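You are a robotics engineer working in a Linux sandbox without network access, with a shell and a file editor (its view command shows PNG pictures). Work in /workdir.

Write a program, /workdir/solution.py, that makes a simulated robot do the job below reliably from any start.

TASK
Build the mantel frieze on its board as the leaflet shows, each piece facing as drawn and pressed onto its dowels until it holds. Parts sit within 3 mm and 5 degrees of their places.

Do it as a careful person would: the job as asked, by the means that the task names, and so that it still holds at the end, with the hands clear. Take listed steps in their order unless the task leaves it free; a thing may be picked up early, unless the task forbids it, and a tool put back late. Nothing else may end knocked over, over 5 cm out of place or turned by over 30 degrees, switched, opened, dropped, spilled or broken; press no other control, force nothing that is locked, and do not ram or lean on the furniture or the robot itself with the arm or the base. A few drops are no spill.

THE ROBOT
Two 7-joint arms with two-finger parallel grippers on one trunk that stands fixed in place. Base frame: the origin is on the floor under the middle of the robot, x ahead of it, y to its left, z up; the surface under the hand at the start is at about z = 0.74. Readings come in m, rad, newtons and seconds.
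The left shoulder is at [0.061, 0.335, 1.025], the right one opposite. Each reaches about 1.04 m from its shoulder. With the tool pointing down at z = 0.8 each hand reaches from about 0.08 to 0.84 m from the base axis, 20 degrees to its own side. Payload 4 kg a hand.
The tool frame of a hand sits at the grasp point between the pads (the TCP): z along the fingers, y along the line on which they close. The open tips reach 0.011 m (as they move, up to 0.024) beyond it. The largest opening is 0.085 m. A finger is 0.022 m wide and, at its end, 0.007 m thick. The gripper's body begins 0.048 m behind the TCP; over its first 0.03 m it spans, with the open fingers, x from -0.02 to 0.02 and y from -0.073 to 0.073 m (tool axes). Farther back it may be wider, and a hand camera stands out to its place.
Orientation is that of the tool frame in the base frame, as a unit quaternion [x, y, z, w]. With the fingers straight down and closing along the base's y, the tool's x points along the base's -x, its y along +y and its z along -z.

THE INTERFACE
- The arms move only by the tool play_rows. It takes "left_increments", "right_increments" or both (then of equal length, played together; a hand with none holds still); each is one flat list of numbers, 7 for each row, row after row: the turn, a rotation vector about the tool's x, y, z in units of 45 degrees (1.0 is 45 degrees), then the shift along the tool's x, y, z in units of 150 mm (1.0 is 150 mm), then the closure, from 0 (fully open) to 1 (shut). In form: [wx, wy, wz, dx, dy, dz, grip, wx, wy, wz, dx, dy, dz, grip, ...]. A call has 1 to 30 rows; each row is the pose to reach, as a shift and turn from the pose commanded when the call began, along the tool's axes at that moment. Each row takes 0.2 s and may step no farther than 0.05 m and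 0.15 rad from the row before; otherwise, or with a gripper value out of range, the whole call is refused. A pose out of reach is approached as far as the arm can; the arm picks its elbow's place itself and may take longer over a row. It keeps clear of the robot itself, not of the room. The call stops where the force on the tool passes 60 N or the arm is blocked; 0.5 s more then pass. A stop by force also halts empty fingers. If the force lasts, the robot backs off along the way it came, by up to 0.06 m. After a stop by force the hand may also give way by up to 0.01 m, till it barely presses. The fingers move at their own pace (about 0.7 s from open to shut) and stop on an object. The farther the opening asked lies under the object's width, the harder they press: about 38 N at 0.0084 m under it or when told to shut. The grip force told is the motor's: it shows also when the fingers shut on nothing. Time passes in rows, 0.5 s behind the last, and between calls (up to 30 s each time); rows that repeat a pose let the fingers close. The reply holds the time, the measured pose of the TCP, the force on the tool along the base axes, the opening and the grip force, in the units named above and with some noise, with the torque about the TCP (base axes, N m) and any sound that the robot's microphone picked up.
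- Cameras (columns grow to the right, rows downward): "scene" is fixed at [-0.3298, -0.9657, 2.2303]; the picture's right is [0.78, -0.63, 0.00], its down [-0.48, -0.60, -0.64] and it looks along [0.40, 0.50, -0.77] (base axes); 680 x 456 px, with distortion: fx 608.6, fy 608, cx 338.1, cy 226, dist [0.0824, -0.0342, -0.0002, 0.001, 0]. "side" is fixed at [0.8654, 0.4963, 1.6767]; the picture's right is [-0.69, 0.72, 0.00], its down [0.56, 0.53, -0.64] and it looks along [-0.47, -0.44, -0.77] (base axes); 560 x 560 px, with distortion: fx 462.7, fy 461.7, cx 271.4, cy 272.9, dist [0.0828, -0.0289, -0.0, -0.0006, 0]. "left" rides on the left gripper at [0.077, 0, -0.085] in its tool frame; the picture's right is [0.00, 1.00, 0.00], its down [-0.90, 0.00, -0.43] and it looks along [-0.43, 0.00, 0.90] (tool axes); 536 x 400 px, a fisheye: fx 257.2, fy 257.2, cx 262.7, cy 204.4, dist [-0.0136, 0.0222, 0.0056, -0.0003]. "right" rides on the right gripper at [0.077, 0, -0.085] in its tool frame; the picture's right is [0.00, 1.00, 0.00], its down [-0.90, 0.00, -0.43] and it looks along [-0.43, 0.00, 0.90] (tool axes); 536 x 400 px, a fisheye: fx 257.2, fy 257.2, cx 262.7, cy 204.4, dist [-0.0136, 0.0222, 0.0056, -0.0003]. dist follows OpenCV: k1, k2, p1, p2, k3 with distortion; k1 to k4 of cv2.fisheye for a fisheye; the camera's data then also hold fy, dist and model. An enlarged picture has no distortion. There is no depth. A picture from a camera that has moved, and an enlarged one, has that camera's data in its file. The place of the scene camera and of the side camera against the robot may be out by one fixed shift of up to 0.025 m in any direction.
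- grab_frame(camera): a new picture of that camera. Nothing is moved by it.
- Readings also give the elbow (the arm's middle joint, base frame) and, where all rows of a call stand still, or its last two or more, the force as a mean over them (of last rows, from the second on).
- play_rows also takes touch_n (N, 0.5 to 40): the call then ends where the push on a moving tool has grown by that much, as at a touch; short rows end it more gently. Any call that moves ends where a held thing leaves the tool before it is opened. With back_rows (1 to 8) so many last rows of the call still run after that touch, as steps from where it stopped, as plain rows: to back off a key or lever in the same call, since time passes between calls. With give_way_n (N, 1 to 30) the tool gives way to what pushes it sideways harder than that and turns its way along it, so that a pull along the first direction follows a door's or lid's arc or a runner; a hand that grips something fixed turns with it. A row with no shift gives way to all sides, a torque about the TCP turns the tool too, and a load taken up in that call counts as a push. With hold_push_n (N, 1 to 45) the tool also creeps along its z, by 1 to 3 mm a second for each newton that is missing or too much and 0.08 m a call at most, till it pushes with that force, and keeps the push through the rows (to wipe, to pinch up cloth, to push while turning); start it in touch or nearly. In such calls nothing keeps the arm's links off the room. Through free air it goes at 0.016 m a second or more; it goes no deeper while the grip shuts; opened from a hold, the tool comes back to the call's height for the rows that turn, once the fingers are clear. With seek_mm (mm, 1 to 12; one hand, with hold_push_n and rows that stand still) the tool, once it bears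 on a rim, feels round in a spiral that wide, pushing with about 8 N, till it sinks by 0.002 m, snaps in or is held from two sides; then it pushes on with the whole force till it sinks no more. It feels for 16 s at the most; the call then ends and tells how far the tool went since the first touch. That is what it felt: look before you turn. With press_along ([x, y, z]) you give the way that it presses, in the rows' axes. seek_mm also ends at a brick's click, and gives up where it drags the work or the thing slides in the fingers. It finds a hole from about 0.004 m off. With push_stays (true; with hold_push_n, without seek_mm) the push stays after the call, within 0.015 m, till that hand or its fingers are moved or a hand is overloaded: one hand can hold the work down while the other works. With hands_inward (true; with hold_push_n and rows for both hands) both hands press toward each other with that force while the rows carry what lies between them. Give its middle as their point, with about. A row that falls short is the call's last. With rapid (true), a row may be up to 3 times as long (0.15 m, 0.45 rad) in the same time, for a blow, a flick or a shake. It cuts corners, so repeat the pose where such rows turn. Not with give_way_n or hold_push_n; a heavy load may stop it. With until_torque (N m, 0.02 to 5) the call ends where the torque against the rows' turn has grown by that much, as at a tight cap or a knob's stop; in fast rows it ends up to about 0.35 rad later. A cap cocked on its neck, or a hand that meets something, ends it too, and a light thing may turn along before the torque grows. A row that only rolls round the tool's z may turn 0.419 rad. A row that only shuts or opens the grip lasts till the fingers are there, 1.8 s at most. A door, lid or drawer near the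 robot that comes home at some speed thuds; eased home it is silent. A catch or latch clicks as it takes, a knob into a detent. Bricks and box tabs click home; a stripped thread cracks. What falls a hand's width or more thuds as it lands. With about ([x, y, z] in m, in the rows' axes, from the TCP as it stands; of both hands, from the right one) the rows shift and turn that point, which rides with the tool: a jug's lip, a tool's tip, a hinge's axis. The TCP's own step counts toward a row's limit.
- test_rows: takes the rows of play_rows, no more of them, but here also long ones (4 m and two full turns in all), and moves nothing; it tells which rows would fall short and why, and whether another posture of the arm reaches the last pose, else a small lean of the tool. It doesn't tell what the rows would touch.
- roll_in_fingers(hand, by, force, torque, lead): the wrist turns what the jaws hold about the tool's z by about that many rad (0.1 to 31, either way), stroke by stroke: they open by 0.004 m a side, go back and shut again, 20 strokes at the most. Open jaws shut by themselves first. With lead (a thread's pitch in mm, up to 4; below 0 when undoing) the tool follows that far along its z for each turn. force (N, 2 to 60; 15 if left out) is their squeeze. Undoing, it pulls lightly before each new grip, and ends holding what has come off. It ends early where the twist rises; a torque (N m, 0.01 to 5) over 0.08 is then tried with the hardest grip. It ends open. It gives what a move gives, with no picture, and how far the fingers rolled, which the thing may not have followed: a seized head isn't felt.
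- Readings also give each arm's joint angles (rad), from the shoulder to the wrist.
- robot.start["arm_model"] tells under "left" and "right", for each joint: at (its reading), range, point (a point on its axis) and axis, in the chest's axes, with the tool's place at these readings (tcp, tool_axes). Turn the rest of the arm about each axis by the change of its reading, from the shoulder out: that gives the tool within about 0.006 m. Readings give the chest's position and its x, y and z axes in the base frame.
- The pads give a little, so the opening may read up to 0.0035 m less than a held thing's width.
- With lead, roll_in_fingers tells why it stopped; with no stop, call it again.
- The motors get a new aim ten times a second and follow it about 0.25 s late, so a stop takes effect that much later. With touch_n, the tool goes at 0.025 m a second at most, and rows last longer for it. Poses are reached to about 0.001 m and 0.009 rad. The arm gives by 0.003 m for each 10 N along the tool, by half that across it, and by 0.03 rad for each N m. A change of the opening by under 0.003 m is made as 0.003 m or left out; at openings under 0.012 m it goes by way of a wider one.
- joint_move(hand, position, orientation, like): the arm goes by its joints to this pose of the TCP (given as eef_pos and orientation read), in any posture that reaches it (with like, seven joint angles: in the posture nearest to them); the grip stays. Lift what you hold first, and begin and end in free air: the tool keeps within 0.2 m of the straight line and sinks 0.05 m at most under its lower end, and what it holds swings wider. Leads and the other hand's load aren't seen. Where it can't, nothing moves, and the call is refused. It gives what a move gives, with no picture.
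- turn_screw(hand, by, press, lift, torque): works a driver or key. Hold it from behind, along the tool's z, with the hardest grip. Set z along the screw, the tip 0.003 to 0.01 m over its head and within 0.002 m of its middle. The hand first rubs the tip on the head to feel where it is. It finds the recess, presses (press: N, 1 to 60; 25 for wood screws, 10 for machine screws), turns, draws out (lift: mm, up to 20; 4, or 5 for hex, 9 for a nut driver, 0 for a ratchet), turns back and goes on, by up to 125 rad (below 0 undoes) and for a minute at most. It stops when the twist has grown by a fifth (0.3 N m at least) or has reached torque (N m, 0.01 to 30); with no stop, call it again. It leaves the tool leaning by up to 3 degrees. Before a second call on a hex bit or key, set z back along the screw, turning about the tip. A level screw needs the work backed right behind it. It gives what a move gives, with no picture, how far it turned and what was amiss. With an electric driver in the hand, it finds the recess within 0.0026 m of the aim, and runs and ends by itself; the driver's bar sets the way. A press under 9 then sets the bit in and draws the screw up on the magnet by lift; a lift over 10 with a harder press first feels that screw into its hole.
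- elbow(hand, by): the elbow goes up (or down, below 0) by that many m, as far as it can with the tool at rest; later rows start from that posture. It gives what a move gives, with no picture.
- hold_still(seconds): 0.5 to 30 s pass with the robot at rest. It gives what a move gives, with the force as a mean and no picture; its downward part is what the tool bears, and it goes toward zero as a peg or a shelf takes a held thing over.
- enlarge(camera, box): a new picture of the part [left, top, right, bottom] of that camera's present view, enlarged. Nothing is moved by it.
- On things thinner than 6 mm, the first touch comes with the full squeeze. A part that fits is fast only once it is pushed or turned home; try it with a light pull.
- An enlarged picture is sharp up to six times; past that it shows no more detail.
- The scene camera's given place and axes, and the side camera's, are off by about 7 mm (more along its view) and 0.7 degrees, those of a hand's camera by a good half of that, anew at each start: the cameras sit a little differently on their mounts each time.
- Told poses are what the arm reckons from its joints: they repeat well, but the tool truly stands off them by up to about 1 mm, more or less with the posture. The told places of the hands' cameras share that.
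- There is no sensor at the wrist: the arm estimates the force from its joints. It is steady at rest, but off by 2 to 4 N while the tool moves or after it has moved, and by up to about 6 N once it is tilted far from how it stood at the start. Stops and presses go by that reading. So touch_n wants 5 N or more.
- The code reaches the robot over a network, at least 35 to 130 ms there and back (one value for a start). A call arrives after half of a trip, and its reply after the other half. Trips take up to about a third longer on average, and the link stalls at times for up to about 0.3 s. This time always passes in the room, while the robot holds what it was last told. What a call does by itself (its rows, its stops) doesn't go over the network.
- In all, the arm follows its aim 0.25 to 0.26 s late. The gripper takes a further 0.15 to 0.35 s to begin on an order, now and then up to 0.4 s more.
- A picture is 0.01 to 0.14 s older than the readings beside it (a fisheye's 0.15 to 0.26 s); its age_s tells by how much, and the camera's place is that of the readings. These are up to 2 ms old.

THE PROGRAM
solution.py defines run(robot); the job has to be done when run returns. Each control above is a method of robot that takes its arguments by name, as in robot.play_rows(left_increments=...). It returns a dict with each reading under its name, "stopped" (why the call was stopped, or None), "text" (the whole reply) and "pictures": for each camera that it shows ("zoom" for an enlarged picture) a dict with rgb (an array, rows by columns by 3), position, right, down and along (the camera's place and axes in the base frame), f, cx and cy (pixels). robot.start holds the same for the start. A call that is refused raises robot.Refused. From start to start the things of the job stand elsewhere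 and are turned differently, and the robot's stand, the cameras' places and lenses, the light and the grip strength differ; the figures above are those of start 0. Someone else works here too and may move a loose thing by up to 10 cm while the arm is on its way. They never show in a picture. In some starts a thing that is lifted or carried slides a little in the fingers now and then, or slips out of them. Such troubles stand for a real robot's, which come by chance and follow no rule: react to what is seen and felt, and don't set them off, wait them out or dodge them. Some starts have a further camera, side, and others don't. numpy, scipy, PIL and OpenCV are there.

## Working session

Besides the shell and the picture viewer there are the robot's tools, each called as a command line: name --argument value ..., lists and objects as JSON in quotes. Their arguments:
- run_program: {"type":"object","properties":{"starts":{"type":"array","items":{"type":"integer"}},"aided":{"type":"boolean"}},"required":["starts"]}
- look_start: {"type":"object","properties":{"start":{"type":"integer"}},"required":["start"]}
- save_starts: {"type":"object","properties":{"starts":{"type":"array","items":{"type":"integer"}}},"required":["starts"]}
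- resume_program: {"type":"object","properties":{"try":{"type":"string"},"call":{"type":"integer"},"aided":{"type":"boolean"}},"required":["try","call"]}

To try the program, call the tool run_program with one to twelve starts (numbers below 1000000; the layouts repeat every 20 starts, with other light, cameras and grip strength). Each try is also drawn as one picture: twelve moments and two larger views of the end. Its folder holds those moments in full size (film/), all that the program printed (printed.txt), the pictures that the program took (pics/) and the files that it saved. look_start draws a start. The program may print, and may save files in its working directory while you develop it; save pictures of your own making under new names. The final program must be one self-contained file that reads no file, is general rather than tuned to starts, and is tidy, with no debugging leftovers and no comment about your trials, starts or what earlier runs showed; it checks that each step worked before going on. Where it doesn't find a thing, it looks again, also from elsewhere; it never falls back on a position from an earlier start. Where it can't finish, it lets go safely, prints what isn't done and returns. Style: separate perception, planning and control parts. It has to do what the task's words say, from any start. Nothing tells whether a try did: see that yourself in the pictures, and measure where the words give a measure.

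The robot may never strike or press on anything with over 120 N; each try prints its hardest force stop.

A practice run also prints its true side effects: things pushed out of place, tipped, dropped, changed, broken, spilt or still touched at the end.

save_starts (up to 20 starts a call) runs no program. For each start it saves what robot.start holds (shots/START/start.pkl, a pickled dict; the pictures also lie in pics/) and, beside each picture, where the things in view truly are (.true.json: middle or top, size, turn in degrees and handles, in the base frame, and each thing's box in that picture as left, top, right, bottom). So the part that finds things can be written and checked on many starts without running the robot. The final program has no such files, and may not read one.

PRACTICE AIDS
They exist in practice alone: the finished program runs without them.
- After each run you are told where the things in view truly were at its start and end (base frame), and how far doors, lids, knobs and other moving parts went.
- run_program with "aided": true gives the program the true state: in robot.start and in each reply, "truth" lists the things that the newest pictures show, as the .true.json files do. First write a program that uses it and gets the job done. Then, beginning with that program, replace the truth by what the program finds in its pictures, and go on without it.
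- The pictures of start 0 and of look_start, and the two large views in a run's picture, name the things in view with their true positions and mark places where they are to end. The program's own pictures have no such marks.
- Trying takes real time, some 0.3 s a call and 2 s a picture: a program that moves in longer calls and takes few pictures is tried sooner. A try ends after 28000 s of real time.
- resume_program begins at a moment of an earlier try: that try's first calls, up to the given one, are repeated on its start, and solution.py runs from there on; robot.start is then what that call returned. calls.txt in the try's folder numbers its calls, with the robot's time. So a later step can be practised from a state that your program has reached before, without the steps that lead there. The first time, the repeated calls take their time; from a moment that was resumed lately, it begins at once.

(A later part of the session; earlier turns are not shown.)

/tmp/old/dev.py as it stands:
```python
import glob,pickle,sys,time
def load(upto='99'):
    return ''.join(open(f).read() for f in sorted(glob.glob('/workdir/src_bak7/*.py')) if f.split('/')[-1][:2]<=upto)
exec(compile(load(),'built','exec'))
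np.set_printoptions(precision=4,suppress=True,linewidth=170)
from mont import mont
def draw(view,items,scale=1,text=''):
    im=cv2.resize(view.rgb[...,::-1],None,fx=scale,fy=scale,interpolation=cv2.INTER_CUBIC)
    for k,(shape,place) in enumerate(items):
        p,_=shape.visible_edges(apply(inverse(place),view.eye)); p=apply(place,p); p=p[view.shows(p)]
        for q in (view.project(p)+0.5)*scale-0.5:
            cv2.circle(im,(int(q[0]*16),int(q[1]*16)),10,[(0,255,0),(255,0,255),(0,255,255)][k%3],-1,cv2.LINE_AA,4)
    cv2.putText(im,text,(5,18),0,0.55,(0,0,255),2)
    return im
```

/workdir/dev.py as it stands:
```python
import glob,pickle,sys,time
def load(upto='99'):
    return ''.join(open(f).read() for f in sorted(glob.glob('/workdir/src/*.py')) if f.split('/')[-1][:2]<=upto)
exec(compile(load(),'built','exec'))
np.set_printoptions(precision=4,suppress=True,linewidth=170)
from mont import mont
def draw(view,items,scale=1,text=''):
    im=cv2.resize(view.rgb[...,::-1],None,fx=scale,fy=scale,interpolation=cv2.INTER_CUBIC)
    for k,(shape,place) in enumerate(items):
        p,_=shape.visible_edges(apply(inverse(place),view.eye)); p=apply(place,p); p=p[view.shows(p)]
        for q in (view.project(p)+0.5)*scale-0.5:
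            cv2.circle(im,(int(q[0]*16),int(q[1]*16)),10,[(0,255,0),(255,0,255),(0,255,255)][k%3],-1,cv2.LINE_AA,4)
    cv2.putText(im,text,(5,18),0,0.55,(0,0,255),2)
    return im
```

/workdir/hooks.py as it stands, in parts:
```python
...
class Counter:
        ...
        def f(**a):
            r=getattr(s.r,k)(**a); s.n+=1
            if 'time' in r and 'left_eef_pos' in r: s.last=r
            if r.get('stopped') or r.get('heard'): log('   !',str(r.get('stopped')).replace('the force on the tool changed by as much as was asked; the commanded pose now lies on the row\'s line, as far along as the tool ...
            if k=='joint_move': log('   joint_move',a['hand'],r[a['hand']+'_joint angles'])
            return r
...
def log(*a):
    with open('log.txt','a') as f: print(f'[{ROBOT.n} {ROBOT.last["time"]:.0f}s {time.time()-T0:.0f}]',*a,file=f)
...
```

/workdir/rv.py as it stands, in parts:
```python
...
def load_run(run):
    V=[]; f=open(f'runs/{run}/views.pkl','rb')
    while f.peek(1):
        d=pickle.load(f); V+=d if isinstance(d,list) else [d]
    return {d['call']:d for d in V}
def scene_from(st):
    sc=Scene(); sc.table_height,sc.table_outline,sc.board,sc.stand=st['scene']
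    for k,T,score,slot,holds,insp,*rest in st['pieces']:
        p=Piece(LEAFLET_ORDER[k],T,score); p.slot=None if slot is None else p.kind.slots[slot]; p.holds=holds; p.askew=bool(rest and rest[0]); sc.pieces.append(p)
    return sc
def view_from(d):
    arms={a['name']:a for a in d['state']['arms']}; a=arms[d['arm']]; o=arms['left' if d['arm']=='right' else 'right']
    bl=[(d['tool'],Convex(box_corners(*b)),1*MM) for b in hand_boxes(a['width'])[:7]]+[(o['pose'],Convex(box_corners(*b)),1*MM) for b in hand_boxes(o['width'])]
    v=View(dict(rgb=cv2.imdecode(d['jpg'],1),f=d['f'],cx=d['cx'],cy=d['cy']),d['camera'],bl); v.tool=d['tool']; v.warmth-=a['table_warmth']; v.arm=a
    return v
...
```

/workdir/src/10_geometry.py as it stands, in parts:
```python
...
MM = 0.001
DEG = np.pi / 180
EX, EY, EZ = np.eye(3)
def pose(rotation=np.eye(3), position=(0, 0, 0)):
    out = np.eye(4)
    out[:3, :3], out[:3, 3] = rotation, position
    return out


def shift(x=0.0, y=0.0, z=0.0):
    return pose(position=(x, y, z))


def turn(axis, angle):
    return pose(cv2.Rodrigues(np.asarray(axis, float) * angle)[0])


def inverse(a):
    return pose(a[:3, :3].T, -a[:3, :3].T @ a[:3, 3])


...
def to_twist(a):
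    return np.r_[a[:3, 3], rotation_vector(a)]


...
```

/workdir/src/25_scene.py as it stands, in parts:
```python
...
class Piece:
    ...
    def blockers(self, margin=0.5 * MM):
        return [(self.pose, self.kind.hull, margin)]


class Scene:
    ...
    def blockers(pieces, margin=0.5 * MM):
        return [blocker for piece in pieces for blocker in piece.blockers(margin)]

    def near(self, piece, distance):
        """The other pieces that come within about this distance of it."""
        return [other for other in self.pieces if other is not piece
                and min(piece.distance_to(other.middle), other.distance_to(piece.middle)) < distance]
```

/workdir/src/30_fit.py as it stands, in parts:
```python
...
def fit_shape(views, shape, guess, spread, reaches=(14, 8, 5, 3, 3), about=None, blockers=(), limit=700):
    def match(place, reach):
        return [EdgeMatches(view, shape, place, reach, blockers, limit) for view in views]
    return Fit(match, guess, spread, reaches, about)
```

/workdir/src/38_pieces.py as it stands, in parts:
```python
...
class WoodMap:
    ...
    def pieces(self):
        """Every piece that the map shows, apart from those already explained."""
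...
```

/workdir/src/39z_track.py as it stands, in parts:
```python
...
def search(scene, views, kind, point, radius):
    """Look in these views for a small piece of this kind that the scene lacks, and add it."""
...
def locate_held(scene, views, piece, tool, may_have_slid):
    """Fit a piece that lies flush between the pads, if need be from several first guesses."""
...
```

View /workdir/v/a.png

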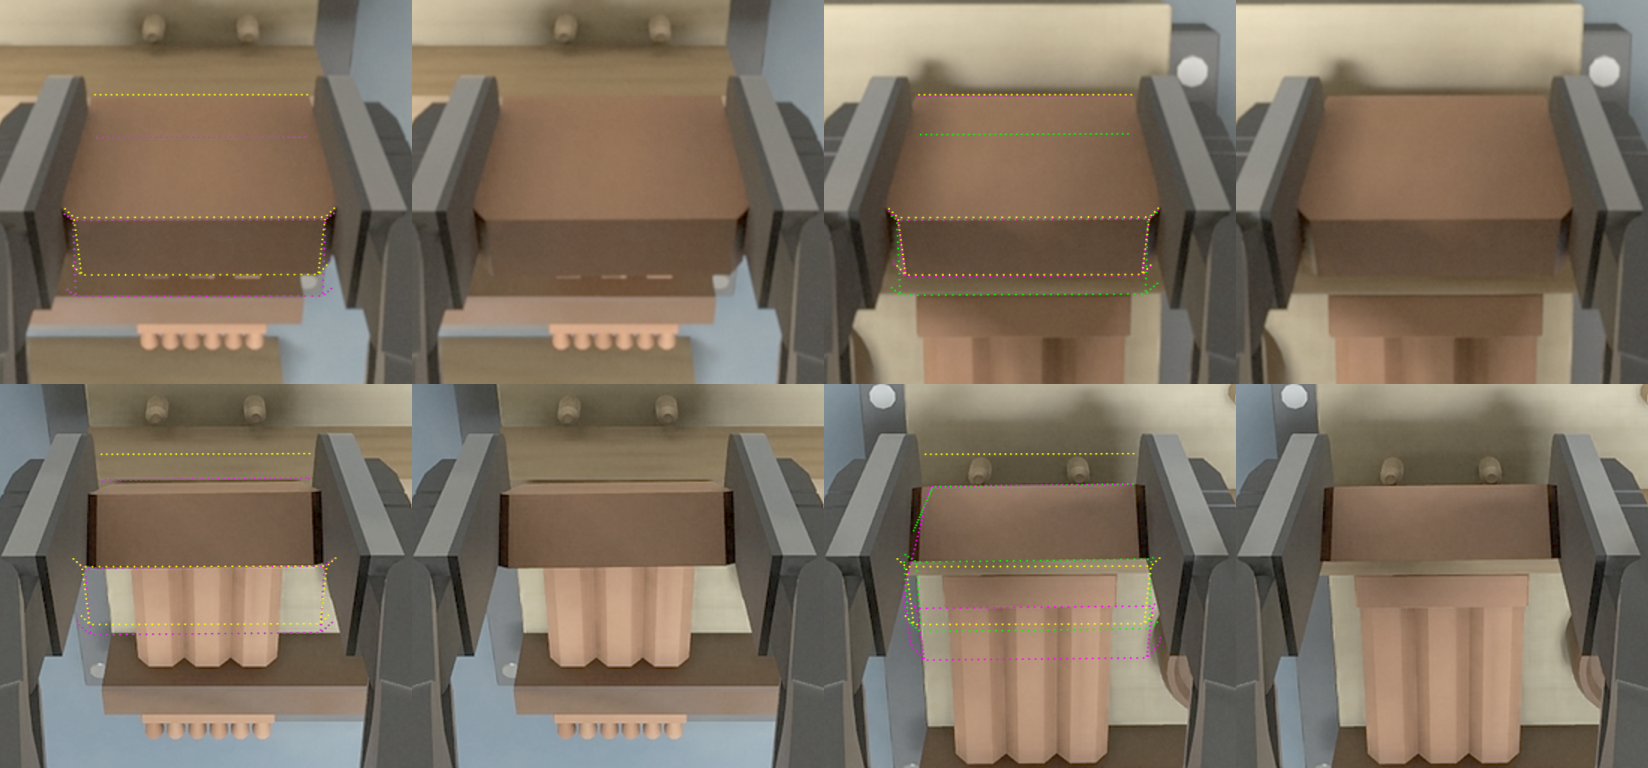

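```bash
cd /workdir && cat > t73.py <<'E'
from rv import *
import re
def firsts(run):
    out=[]; k=0
    for l in open(f'runs/{run}/log.txt'):
        m=re.search(r'MOVE (\w+)',l)
        if m: kind=m[1]; k=0
        m=re.search(r'\[(\d+).*held ([\d.]+) slide (.*?) \|',l)
        if m:
            k+=1; s=np.array(m[3].split(),float)
            if k==1 and kind in('grooved','rosette','toothed','tall') and (np.abs(s).max()>2.5 or float(m[2])<dict(grooved=.5,rosette=.45,toothed=.55,tall=.62)[kind]): out.append(int(m[1]))
    return out
def grid(sc,v,p):
    tool=v.tool; held=inverse(tool)@p.pose
    ab=lambda a: shift(z=0.012)@turn(EY,a*DEG)@shift(z=-0.012)
    bl=sc.blockers(sc.near(p,0.08)); spread=[3*MM,.8*MM,3*MM,.01,.06,.015]
    F=[fit_shape([v],p.kind.shape,tool@shift(x*MM,0,z*MM)@ab(a)@held,spread,(10,6,4,3),tool,bl,500) for x in(-8,-4,0,4,8) for z in range(-4,29,4) for a in(-24,-16,-8,0,8,16,24)]
    return max(F,key=lambda f:f.support)
def sl(v,p,f): 
    t=to_twist(shift(z=-0.012)@inverse(v.tool)@f.pose@inverse(p.pose)@v.tool@shift(z=0.012)); return f'{f.support:.2f} ({t[0]*1e3:.0f},{t[2]*1e3:.0f},{t[4]/DEG:.0f}deg)'
for run in sys.argv[1:]:
    run=run.split('/')[-1]; C=firsts(run)
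    if not C: continue
    R=load_run(run)
    for c in C:
        d=R[c]; v=view_from(d); sc=scene_from(d['state']); i=[x for x in d['load'] if x is not None][0]; p=sc.pieces[i]
        a=locate_held(sc,[v],p,v.tool,False); b=locate_held(sc,[v],p,v.tool,True); g=grid(sc,v,p)
        print(run,c,p.kind.name[:5],'narrow',sl(v,p,a),'wide',sl(v,p,b),'grid',sl(v,p,g),flush=True)
E
(timeout 570 python3 t73.py runs/054* runs/052* runs/044* > /tmp/a.txt 2>&1 &); timeout 570 python3 t73.py runs/053* runs/051* runs/045* > /tmp/b.txt 2>&1; sleep 45; cat /tmp/a.txt /tmp/b.txt | cut -c5-
```

```text
start151 502 tall  narrow 0.88 (-0,1,-2deg) wide 0.98 (-1,2,3deg) grid 0.98 (-1,2,3deg)
start151 588 tall  narrow 0.97 (0,0,3deg) wide 0.97 (0,0,3deg) grid 0.97 (0,0,3deg)
start152 525 tall  narrow 0.92 (0,0,-1deg) wide 0.98 (-1,1,4deg) grid 0.99 (-1,1,3deg)
start153 559 tall  narrow 0.91 (1,-0,-1deg) wide 0.98 (-1,0,3deg) grid 0.98 (-1,0,3deg)
start153 617 tall  narrow 0.87 (-1,1,-1deg) wide 0.95 (-2,2,5deg) grid 0.98 (-1,1,2deg)
start154 556 tall  narrow 0.98 (-1,1,3deg) wide 0.98 (-1,1,3deg) grid 0.98 (-2,1,2deg)
start154 655 tall  narrow 0.94 (-0,0,-1deg) wide 0.99 (-1,1,3deg) grid 0.98 (-1,1,3deg)
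start156 588 tall  narrow 0.20 (-1,1,0deg) wide 0.55 (-1,19,5deg) grid 0.85 (0,19,-27deg)
start157 620 tall  narrow 0.89 (1,-0,-1deg) wide 0.96 (-1,1,7deg) grid 0.99 (-0,0,2deg)
start158 94 groov narrow 0.70 (0,3,-1deg) wide 0.70 (0,3,-1deg) grid 0.70 (0,3,-1deg)
start158 645 tall  narrow 0.94 (-1,1,5deg) wide 0.94 (-1,1,5deg) grid 0.95 (-1,1,5deg)
start159 569 tall  narrow 0.77 (2,-2,1deg) wide 0.83 (0,0,-6deg) grid 0.84 (0,0,-6deg)
start160 633 tall  narrow 0.54 (-0,-0,1deg) wide 0.59 (-6,-1,-17deg) grid 0.79 (3,4,42deg)
start127 518 tall  narrow 0.90 (0,-0,-1deg) wide 0.97 (-1,1,6deg) grid 0.98 (-1,1,4deg)
start127 552 tall  narrow 0.90 (-0,-0,-1deg) wide 0.97 (-2,1,6deg) grid 0.98 (-1,1,4deg)
start127 641 tall  narrow 0.99 (-1,2,-4deg) wide 0.99 (-1,2,-4deg) grid 0.99 (-1,3,-3deg)
start128 521 tall  narrow 0.81 (-1,0,-1deg) wide 0.90 (-4,4,7deg) grid 0.91 (-7,5,22deg)
start129 551 tall  narrow 0.81 (-2,2,1deg) wide 0.98 (-3,3,5deg) grid 0.98 (-3,3,5deg)
start129 618 tall  narrow 0.18 (2,-2,-1deg) wide 0.70 (1,4,0deg) grid 0.71 (8,-2,4deg)
start129 675 tall  narrow 0.86 (1,0,-0deg) wide 0.93 (-1,1,5deg) grid 0.93 (-1,1,5deg)
start130 555 tall  narrow 0.87 (0,0,-2deg) wide 0.92 (-1,2,4deg) grid 0.92 (-1,2,4deg)
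start130 656 tall  narrow 0.83 (-1,0,-2deg) wide 0.92 (-2,2,4deg) grid 0.92 (-3,2,4deg)
start131 564 tall  narrow 0.98 (-2,1,3deg) wide 0.98 (-2,1,3deg) grid 0.98 (-2,1,3deg)
start132 237 roset narrow 0.29 (-2,1,1deg) wide 0.60 (0,-6,1deg) grid 0.60 (0,-6,1deg)
start133 223 groov narrow 0.69 (-0,3,-3deg) wide 0.69 (-0,3,-3deg) grid 0.70 (-0,3,-3deg)
start133 451 tooth narrow 0.76 (0,3,-0deg) wide 0.76 (0,3,-0deg) grid 0.76 (-0,3,-1deg)
start133 589 tall  narrow 0.98 (-0,1,3deg) wide 0.98 (-0,1,3deg) grid 0.98 (-0,1,3deg)
start133 655 tall  narrow 0.90 (-0,0,-1deg) wide 0.97 (-2,1,6deg) grid 0.98 (-2,1,4deg)
start133 717 tall  narrow 0.92 (0,0,-1deg) wide 0.98 (-1,1,4deg) grid 0.98 (-1,1,4deg)
start133 780 tall  narrow 0.85 (-0,0,-1deg) wide 0.98 (-1,1,4deg) grid 0.98 (-1,1,4deg)
start134 186 groov narrow 0.41 (-1,3,-1deg) wide 0.73 (0,5,5deg) grid 0.73 (0,5,5deg)
start136 567 tall  narrow 0.89 (1,-2,4deg) wide 0.97 (-1,2,4deg) grid 0.97 (-1,2,4deg)
start136 615 tall  narrow 0.99 (-0,1,3deg) wide 0.99 (-0,1,3deg) grid 0.99 (-0,1,3deg)
start136 680 tall  narrow 0.90 (0,-0,-1deg) wide 0.95 (-1,1,4deg) grid 0.95 (-1,1,4deg)
start138 613 tall  narrow 0.88 (0,0,-1deg) wide 0.98 (-1,1,4deg) grid 0.98 (-1,1,4deg)
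start80 153 groov narrow 0.36 (-2,2,-3deg) wide 0.68 (-1,4,3deg) grid 0.68 (-1,4,3deg)
start80 548 tall  narrow 0.99 (-1,1,3deg) wide 0.99 (-1,1,3deg) grid 0.99 (-1,1,3deg)
start80 613 tall  narrow 0.89 (-0,0,-2deg) wide 0.98 (-2,2,3deg) grid 0.98 (-1,1,2deg)
start82 417 tooth narrow 0.51 (1,2,5deg) wide 0.79 (-0,4,-1deg) grid 0.79 (-1,5,-1deg)
start83 616 tall  narrow 0.88 (0,-0,0deg) wide 0.97 (1,1,4deg) grid 0.97 (1,1,4deg)
start84 91 groov narrow 0.68 (-0,4,-0deg) wide 0.68 (-0,4,-0deg) grid 0.68 (-0,4,-0deg)
start84 177 groov narrow 0.40 (-1,1,-5deg) wide 0.75 (1,3,2deg) grid 0.75 (1,3,2deg)
start85 578 tall  narrow 0.86 (-0,2,4deg) wide 0.86 (-0,2,4deg) grid 0.93 (2,6,-28deg)
start85 593 tall  narrow 0.92 (-1,0,-1deg) wide 0.98 (-2,1,4deg) grid 0.98 (-2,1,4deg)
start85 653 tall  narrow 0.31 (0,1,3deg) wide 0.95 (1,11,-1deg) grid 0.95 (1,11,-1deg)
start86 479 tooth narrow 0.67 (-0,2,-3deg) wide 0.67 (-0,2,-3deg) grid 0.69 (0,1,-1deg)
start87 563 tall  narrow 0.78 (2,-1,-1deg) wide 0.95 (-0,1,7deg) grid 0.95 (-0,1,7deg)
start87 607 tall  narrow 0.97 (-3,2,6deg) wide 0.97 (-3,2,6deg) grid 0.97 (-3,2,6deg)
start88 619 tall  narrow 0.87 (-0,1,-0deg) wide 0.96 (-2,2,5deg) grid 0.96 (-2,2,5deg)
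start89 184 groov narrow 0.75 (-0,3,2deg) wide 0.75 (-0,3,2deg) grid 0.75 (-0,3,2deg)
start89 478 tooth narrow 0.74 (-0,-0,10deg) wide 0.74 (-0,-0,10deg) grid 0.75 (-0,-0,10deg)
start89 618 tall  narrow 0.94 (-0,1,-1deg) wide 0.97 (-2,2,3deg) grid 0.98 (-2,2,3deg)
start89 636 tall  narrow 0.36 (3,-4,-3deg) wide 0.56 (-5,1,-10deg) grid 0.90 (-8,14,-32deg)
start89 679 tall  narrow 0.99 (0,1,3deg) wide 0.99 (0,1,3deg) grid 0.99 (0,1,3deg)
start89 733 tall  narrow 0.98 (-2,1,3deg) wide 0.98 (-2,1,3deg) grid 0.98 (-1,1,3deg)
start89 781 tall  narrow 0.90 (1,-1,3deg) wide 0.90 (1,-1,3deg) grid 0.96 (-1,2,3deg)
start89 812 tall  narrow 0.93 (-1,3,4deg) wide 0.93 (-1,3,4deg) grid 0.93 (-1,3,4deg)
start90 637 tall  narrow 0.16 (-1,0,-2deg) wide 0.91 (-0,7,0deg) grid 0.91 (-0,7,0deg)
start139 437 tooth narrow 0.56 (-0,1,-1deg) wide 0.62 (-3,2,3deg) grid 0.73 (2,9,13deg)
start142 729 tall  narrow 0.17 (2,-2,-3deg) wide 0.80 (-3,22,-9deg) grid 0.95 (-3,22,-9deg)
start143 415 tooth narrow 0.81 (0,3,-1deg) wide 0.81 (0,3,-1deg) grid 0.81 (0,3,-1deg)
start143 658 tall  narrow 0.98 (1,0,3deg) wide 0.98 (1,0,3deg) grid 0.98 (1,0,3deg)
start144 183 roset narrow 0.42 (0,-1,0deg) wide 0.42 (0,-1,0deg) grid 0.43 (-0,-0,-1deg)
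start145 744 tall  narrow 0.42 (-0,2,2deg) wide 0.90 (-1,5,-2deg) grid 0.90 (-1,5,-2deg)
start147 510 tall  narrow 0.86 (2,-2,4deg) wide 0.93 (3,-2,4deg) grid 0.97 (-1,2,4deg)
start147 556 tall  narrow 0.87 (-1,1,-1deg) wide 0.97 (-2,2,4deg) grid 0.98 (-2,2,4deg)
start147 591 tall  narrow 0.95 (-0,1,-1deg) wide 0.98 (-2,2,4deg) grid 0.98 (-2,2,4deg)
start147 651 tall  narrow 0.93 (-1,2,5deg) wide 0.93 (-1,2,5deg) grid 0.94 (-1,2,5deg)
start149 521 tall  narrow 0.95 (0,-0,-1deg) wide 0.98 (-1,1,4deg) grid 0.98 (-1,1,4deg)
start149 643 tall  narrow 0.90 (0,-1,-1deg) wide 0.96 (-2,1,7deg) grid 0.98 (-1,0,4deg)
start150 335 tooth narrow 0.71 (-0,3,-1deg) wide 0.71 (-0,3,-1deg) grid 0.72 (0,3,-1deg)
start150 398 tooth narrow 0.47 (1,3,3deg) wide 0.77 (0,4,-1deg) grid 0.77 (0,4,-1deg)
start108 501 tall  narrow 0.80 (-0,1,-1deg) wide 0.90 (-3,4,7deg) grid 0.92 (-6,6,22deg)
start108 602 tall  narrow 0.86 (1,0,-1deg) wide 0.98 (-1,1,4deg) grid 0.98 (-1,1,4deg)
start117 662 tall  narrow 0.91 (-1,-0,-2deg) wide 0.98 (-2,1,3deg) grid 0.98 (-2,1,3deg)
start118 185 groov narrow 0.44 (-1,1,-2deg) wide 0.76 (1,3,3deg) grid 0.76 (1,3,3deg)
start118 620 tall  narrow 0.99 (-1,1,3deg) wide 0.99 (-1,1,3deg) grid 0.99 (-1,1,3deg)
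start119 562 tall  narrow 0.97 (-2,1,3deg) wide 0.97 (-2,1,3deg) grid 0.98 (-2,1,3deg)
start119 645 tall  narrow 0.90 (1,-1,0deg) wide 0.97 (1,0,3deg) grid 0.97 (1,1,3deg)
start119 704 tall  narrow 0.97 (-1,1,3deg) wide 0.97 (-1,1,3deg) grid 0.98 (-0,-3,19deg)
start122 560 tall  narrow 0.46 (2,2,9deg) wide 0.94 (0,6,-0deg) grid 0.94 (0,6,-0deg)
start122 592 tall  narrow 0.91 (0,0,-0deg) wide 0.98 (1,2,4deg) grid 0.98 (1,2,4deg)
start122 639 tall  narrow 0.98 (-2,1,3deg) wide 0.98 (-2,1,3deg) grid 0.98 (-2,1,2deg)
start122 701 tall  narrow 0.60 (1,-0,-0deg) wide 0.60 (1,-0,-0deg) grid 0.84 (5,2,40deg)
start123 679 tall  narrow 0.99 (0,1,3deg) wide 0.99 (0,1,3deg) grid 0.99 (0,1,3deg)
start125 533 tall  narrow 0.95 (0,-0,-0deg) wide 0.98 (1,1,3deg) grid 0.98 (1,1,3deg)
start125 602 tall  narrow 0.87 (-0,0,-1deg) wide 0.98 (-1,1,3deg) grid 0.98 (-1,1,3deg)
start125 696 tall  narrow 0.91 (0,0,-1deg) wide 0.99 (-1,1,3deg) grid 0.99 (-1,1,3deg)
start126 560 tall  narrow 0.93 (-0,0,-1deg) wide 0.98 (-2,1,4deg) grid 0.99 (-1,1,4deg)
start126 700 tall  narrow 0.95 (-1,-0,3deg) wide 0.95 (-1,-0,3deg) grid 0.95 (-1,-0,3deg)
start126 756 tall  narrow 0.96 (-1,2,5deg) wide 0.96 (-1,2,5deg) grid 0.96 (-1,3,5deg)
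start100 166 groov narrow 0.77 (0,5,-1deg) wide 0.77 (0,5,-1deg) grid 0.77 (0,5,-1deg)
start100 333 tooth narrow 0.54 (0,3,4deg) wide 0.79 (0,3,-1deg) grid 0.79 (0,3,-1deg)
start100 607 tall  narrow 0.88 (0,-0,-0deg) wide 0.97 (-1,1,5deg) grid 0.97 (-1,1,5deg)
start100 678 tall  narrow 0.97 (1,1,-5deg) wide 0.97 (1,1,-5deg) grid 0.98 (1,1,-5deg)
start101 152 groov narrow 0.66 (-1,4,0deg) wide 0.66 (-1,4,0deg) grid 0.67 (-1,4,0deg)
start101 620 tall  narrow 0.10 (1,-1,1deg) wide 0.90 (2,4,2deg) grid 0.91 (3,3,-6deg)
start102 597 tall  narrow 0.38 (0,-1,1deg) wide 0.94 (0,6,-1deg) grid 0.94 (0,6,-1deg)
start102 631 tall  narrow 0.94 (-0,-0,-1deg) wide 0.98 (-2,1,4deg) grid 0.97 (-2,1,4deg)
start103 612 tall  narrow 0.98 (0,1,3deg) wide 0.98 (0,1,3deg) grid 0.98 (0,1,3deg)
start93 601 tall  narrow 0.83 (-0,0,-0deg) wide 0.98 (-1,1,4deg) grid 0.98 (-1,1,4deg)
start93 663 tall  narrow 0.95 (1,-1,-1deg) wide 0.99 (-0,-0,3deg) grid 0.99 (-0,-0,3deg)
start94 158 groov narrow 0.76 (0,2,-3deg) wide 0.76 (0,2,-3deg) grid 0.76 (0,2,-3deg)
start94 189 roset narrow 0.66 (0,-3,0deg) wide 0.66 (0,-3,0deg) grid 0.67 (0,-3,-0deg)
start94 586 tall  narrow 0.89 (-0,0,-1deg) wide 0.97 (-1,1,3deg) grid 0.97 (-1,1,3deg)
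start94 600 tall  narrow 0.43 (2,0,5deg) wide 0.90 (0,4,1deg) grid 0.90 (0,4,1deg)
start94 643 tall  narrow 0.98 (-1,1,3deg) wide 0.98 (-1,1,3deg) grid 0.98 (-1,1,3deg)
start94 675 tall  narrow 0.80 (1,-1,2deg) wide 0.99 (-1,2,3deg) grid 0.99 (-1,2,3deg)
start95 140 groov narrow 0.79 (-1,1,3deg) wide 0.79 (-1,1,3deg) grid 0.80 (-1,1,3deg)
start95 342 tooth narrow 0.83 (0,3,-1deg) wide 0.83 (0,3,-1deg) grid 0.83 (0,3,-1deg)
start95 403 tooth narrow 0.78 (-0,3,-1deg) wide 0.78 (-0,3,-1deg) grid 0.78 (-0,2,-1deg)
start96 530 tall  narrow 0.98 (-1,1,3deg) wide 0.98 (-1,1,3deg) grid 0.98 (-1,1,3deg)
start96 577 tall  narrow 0.94 (0,0,-1deg) wide 0.98 (-1,1,3deg) grid 0.98 (-1,1,3deg)
start96 634 tall  narrow 0.97 (1,0,3deg) wide 0.97 (1,0,3deg) grid 0.97 (1,0,3deg)
start97 271 roset narrow 0.40 (1,1,-3deg) wide 0.62 (-1,4,-0deg) grid 0.62 (-1,5,-2deg)
start97 643 tall  narrow 0.77 (0,-0,-1deg) wide 0.88 (-1,1,3deg) grid 0.88 (-1,1,3deg)
start98 622 tall  narrow 0.99 (-1,0,3deg) wide 0.99 (-1,0,3deg) grid 0.99 (-1,0,3deg)
start99 531 tall  narrow 0.90 (0,1,3deg) wide 0.90 (0,1,3deg) grid 0.94 (2,6,-29deg)
start99 552 tall  narrow 0.94 (-0,1,-1deg) wide 0.97 (-2,2,5deg) grid 0.97 (-2,3,5deg)
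start99 655 tall  narrow 0.87 (0,-0,0deg) wide 0.95 (1,2,5deg) grid 0.95 (1,2,5deg)
start99 774 tall  narrow 0.97 (-2,2,5deg) wide 0.97 (-2,2,5deg) grid 0.98 (-2,2,5deg)
```

```bash
cd /workdir && ls src && wc -l src/*.py && cat src/39z_track.py
```

```text
00_head.py
10_geometry.py
20_parts.py
25_scene.py
30_fit.py
32_board.py
34_calibrate.py
36_survey.py
38_pieces.py
39_fallen.py
39z_track.py
40_reach.py
45_plan.py
60_control.py
70_job.py
    21 src/00_head.py
   196 src/10_geometry.py
   207 src/20_parts.py
    99 src/25_scene.py
   134 src/30_fit.py
    80 src/32_board.py
    35 src/34_calibrate.py
   108 src/36_survey.py
   189 src/38_pieces.py
   210 src/39_fallen.py
   131 src/39z_track.py
   105 src/40_reach.py
   467 src/45_plan.py
   132 src/60_control.py
   691 src/70_job.py
  2805 total
# ======================================================================================
# Perception, part 6: keeping the scene up to date
# ======================================================================================

def refresh(scene, views, low, high, doubted=()):
    """Drop the loose pieces that are gone from this part of the table, add and return new ones.
    Doubted pieces are identified anew; a strip that lies too close to others for that is taken as it was."""
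    wood = WoodMap(views, scene, low, high)
    gone = [piece for piece in scene.loose if wood.lacks(piece)]
    scene.forget([*gone, *doubted])
    for piece in scene.loose:
        wood.explain(piece)
    found = wood.pieces()
    for piece in doubted:
        strips = [other for other in scene.loose + found if other.kind.is_long]
        is_taken = any(other.distance_to(piece.middle) < 3 * MM for other in strips)
        if piece.kind.is_long and piece not in gone and not is_taken:
            found.append(piece)
    scene.pieces += found
    scene.is_stale |= any(scene.surplus(piece.kind) < 0 for piece in gone if piece not in doubted)
    return found


def add_fallen(scene, views, kind, point, outward=EY):
    """Look in these views for a piece that need not lie flat; add it to the scene and return it, or None."""
    piece = find_fallen(scene, views, kind, point, outward)
    if piece:
        piece.askew = gap_round(scene, piece) < LEANING and off_rest(scene, piece) > 2 * MM
        piece.pose = piece.pose if piece.askew else kind.settled(piece.pose, scene.table_height)
        piece.inspected = piece.askew
        scene.pieces.append(piece)
    return piece


def search(scene, views, kind, point, radius):
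    """Look in these views for a small piece of this kind that the scene lacks, and add it."""
    low, high = point[:2] - radius, point[:2] + radius
    found = refresh(scene, views, low, high)
    if not any(piece.kind is kind and gap_round(scene, piece) >= 8 * MM for piece in found):
        scene.forget(found)
        add_fallen(scene, views, kind, point)
        refresh(scene, views, low, high)


def track(scene, view, piece):
    """Refine the pose of a loose piece from close by; False if it is no longer there."""
    if piece.askew:
        fit, is_wood = fit_freely(scene, [view], piece, 1.5 * MM, piece.middle), True
    else:
        blockers = scene.blockers(scene.near(piece, 0.08))
        fit = max((fit_on_table([view], piece.kind, shift(*offset) @ piece.pose, blockers, 3 * MM)
                   for offset in ((0, 0), *circle(2.2 * MM, 6))), key=lambda fit: fit.support)
        wood = WoodMap([view], scene, piece.middle[:2] - 0.1, piece.middle[:2] + 0.1)
        is_wood = wood.compare(Piece(piece.kind, fit.pose))[1] > 0.85
    if fit.support < FOUND or not is_wood:
        return False
    piece.pose = fit.pose
    return True


def fit_board_near(scene, view, guess, focus, spread, reaches):
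    """Fit the board to one view, by its dowels, its edges and the pieces on it."""
    about = [piece for piece in scene.pieces if view.shows(piece.outline_points(), -40, ()).any()]
    fixed = [piece for piece in about if piece.slot is not None]

    def match(place, reach):
        for piece in fixed:
            piece.pose = place @ piece.slot
        blockers = scene.blockers(about, 1.0 * MM)
        found = [DowelMatches(view, place, 0.35 * reach, blockers),
                 EdgeMatches(view, BOARD_OUTLINE, place, reach, blockers)]
        for piece in fixed:
            others = scene.blockers([other for other in about if other is not piece])
            found.append(EdgeMatches(view, piece.kind.shape, piece.pose, reach, others, 250))
            found[-1].points = apply(piece.slot, found[-1].points)
        return found

    fit = Fit(match, guess, spread, reaches, shift(*focus))
    scene.set_board(scene.board)
    return fit


def board_in_view(scene, view, guess, focus):
    """The pose of the board, which lies on the table, as this view has it round the focus."""
    spread = [1.2 * MM, 1.2 * MM, 0.4 * MM, 0.0015, 0.0015, 0.003]
    return fit_board_near(scene, view, guess, focus, spread, (7, 4, 3)).pose


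def tied_to_board(scene, view, guess, focus):
    """The view, with its camera's pose corrected so that the board shows where the scene has it."""
    view.camera = scene.board @ inverse(board_in_view(scene, view, guess, focus)) @ view.camera
    return view


def board_rise(scene, view, lying, focus, suspected):
    """How far the board, which is loose between its fences, has been lifted at the focus."""
    spread = [1.2 * MM, 1.2 * MM, 2.5 * MM, 0.015, 0.008, 0.003]
    fit = max((fit_board_near(scene, view, shift(z=height) @ lying, focus, spread, (9, 5, 3))
               for height in (0, suspected)), key=lambda fit: fit.agreement.sum())
    return (apply(fit.pose @ inverse(lying), focus) - focus)[2]


def is_in_place(scene, views, piece):
    """Whether the pictures show this piece within 3 mm and 5 degrees of its place on the board."""
    others = scene.blockers(other for other in scene.placed if other is not piece)
    spread = [3 * MM, 3 * MM, 1 * MM] + [3 * MM / max(piece.kind.high[1], 0.06)] * 3
    fit = fit_shape(views, piece.kind.shape, piece.pose, spread, blockers=others)
    miss = np.linalg.norm(apply(fit.pose, piece.kind.middle) - piece.middle)
    return fit.support > FOUND and miss < 3 * MM and abs(heading(inverse(piece.pose) @ fit.pose)) < 5 * DEG


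def locate_held(scene, views, piece, tool, may_have_slid):
    """Fit a piece that lies flush between the pads, if need be from several first guesses."""
    def about_pads(axis, angle):
        return shift(z=0.012) @ turn(axis, angle) @ shift(z=-0.012)

    held, is_long = inverse(tool) @ piece.pose, piece.kind.is_long
    pinched = held[:3, np.abs(held[1, :3]).argmax()]
    held = about_pads(EX, -np.arctan(pinched[2] / pinched[1])) @ held
    slides = [np.eye(4)]
    if may_have_slid:
        slides += [shift(x * MM, 0, z * MM) for x, z in ((0, 4), (0, 8), (0, 12), (0, 16), (0, 20), (0, -4),
                                                         (4, 0), (-4, 0), (4, 4), (-4, 4), (8, 0), (-8, 0))]
        slides += [about_pads(EY, angle * DEG * (0.15 if is_long else 1)) for angle in (8, -8, 16, -16)]
    spread = [3 * MM, 0.8 * MM, 3 * MM, *((0.002, 0.02) if is_long else (0.01, 0.06)), 0.015]
    blockers = scene.blockers(scene.near(piece, 0.08))
    fits = [fit_shape(views, piece.kind.shape, guess, spread, (10, 6, 4, 3), tool, blockers, 500)
            for guess in tool @ np.array(slides) @ held]
    return max(fits, key=lambda fit: fit.support + 0.03 * (fit is fits[0]))
```

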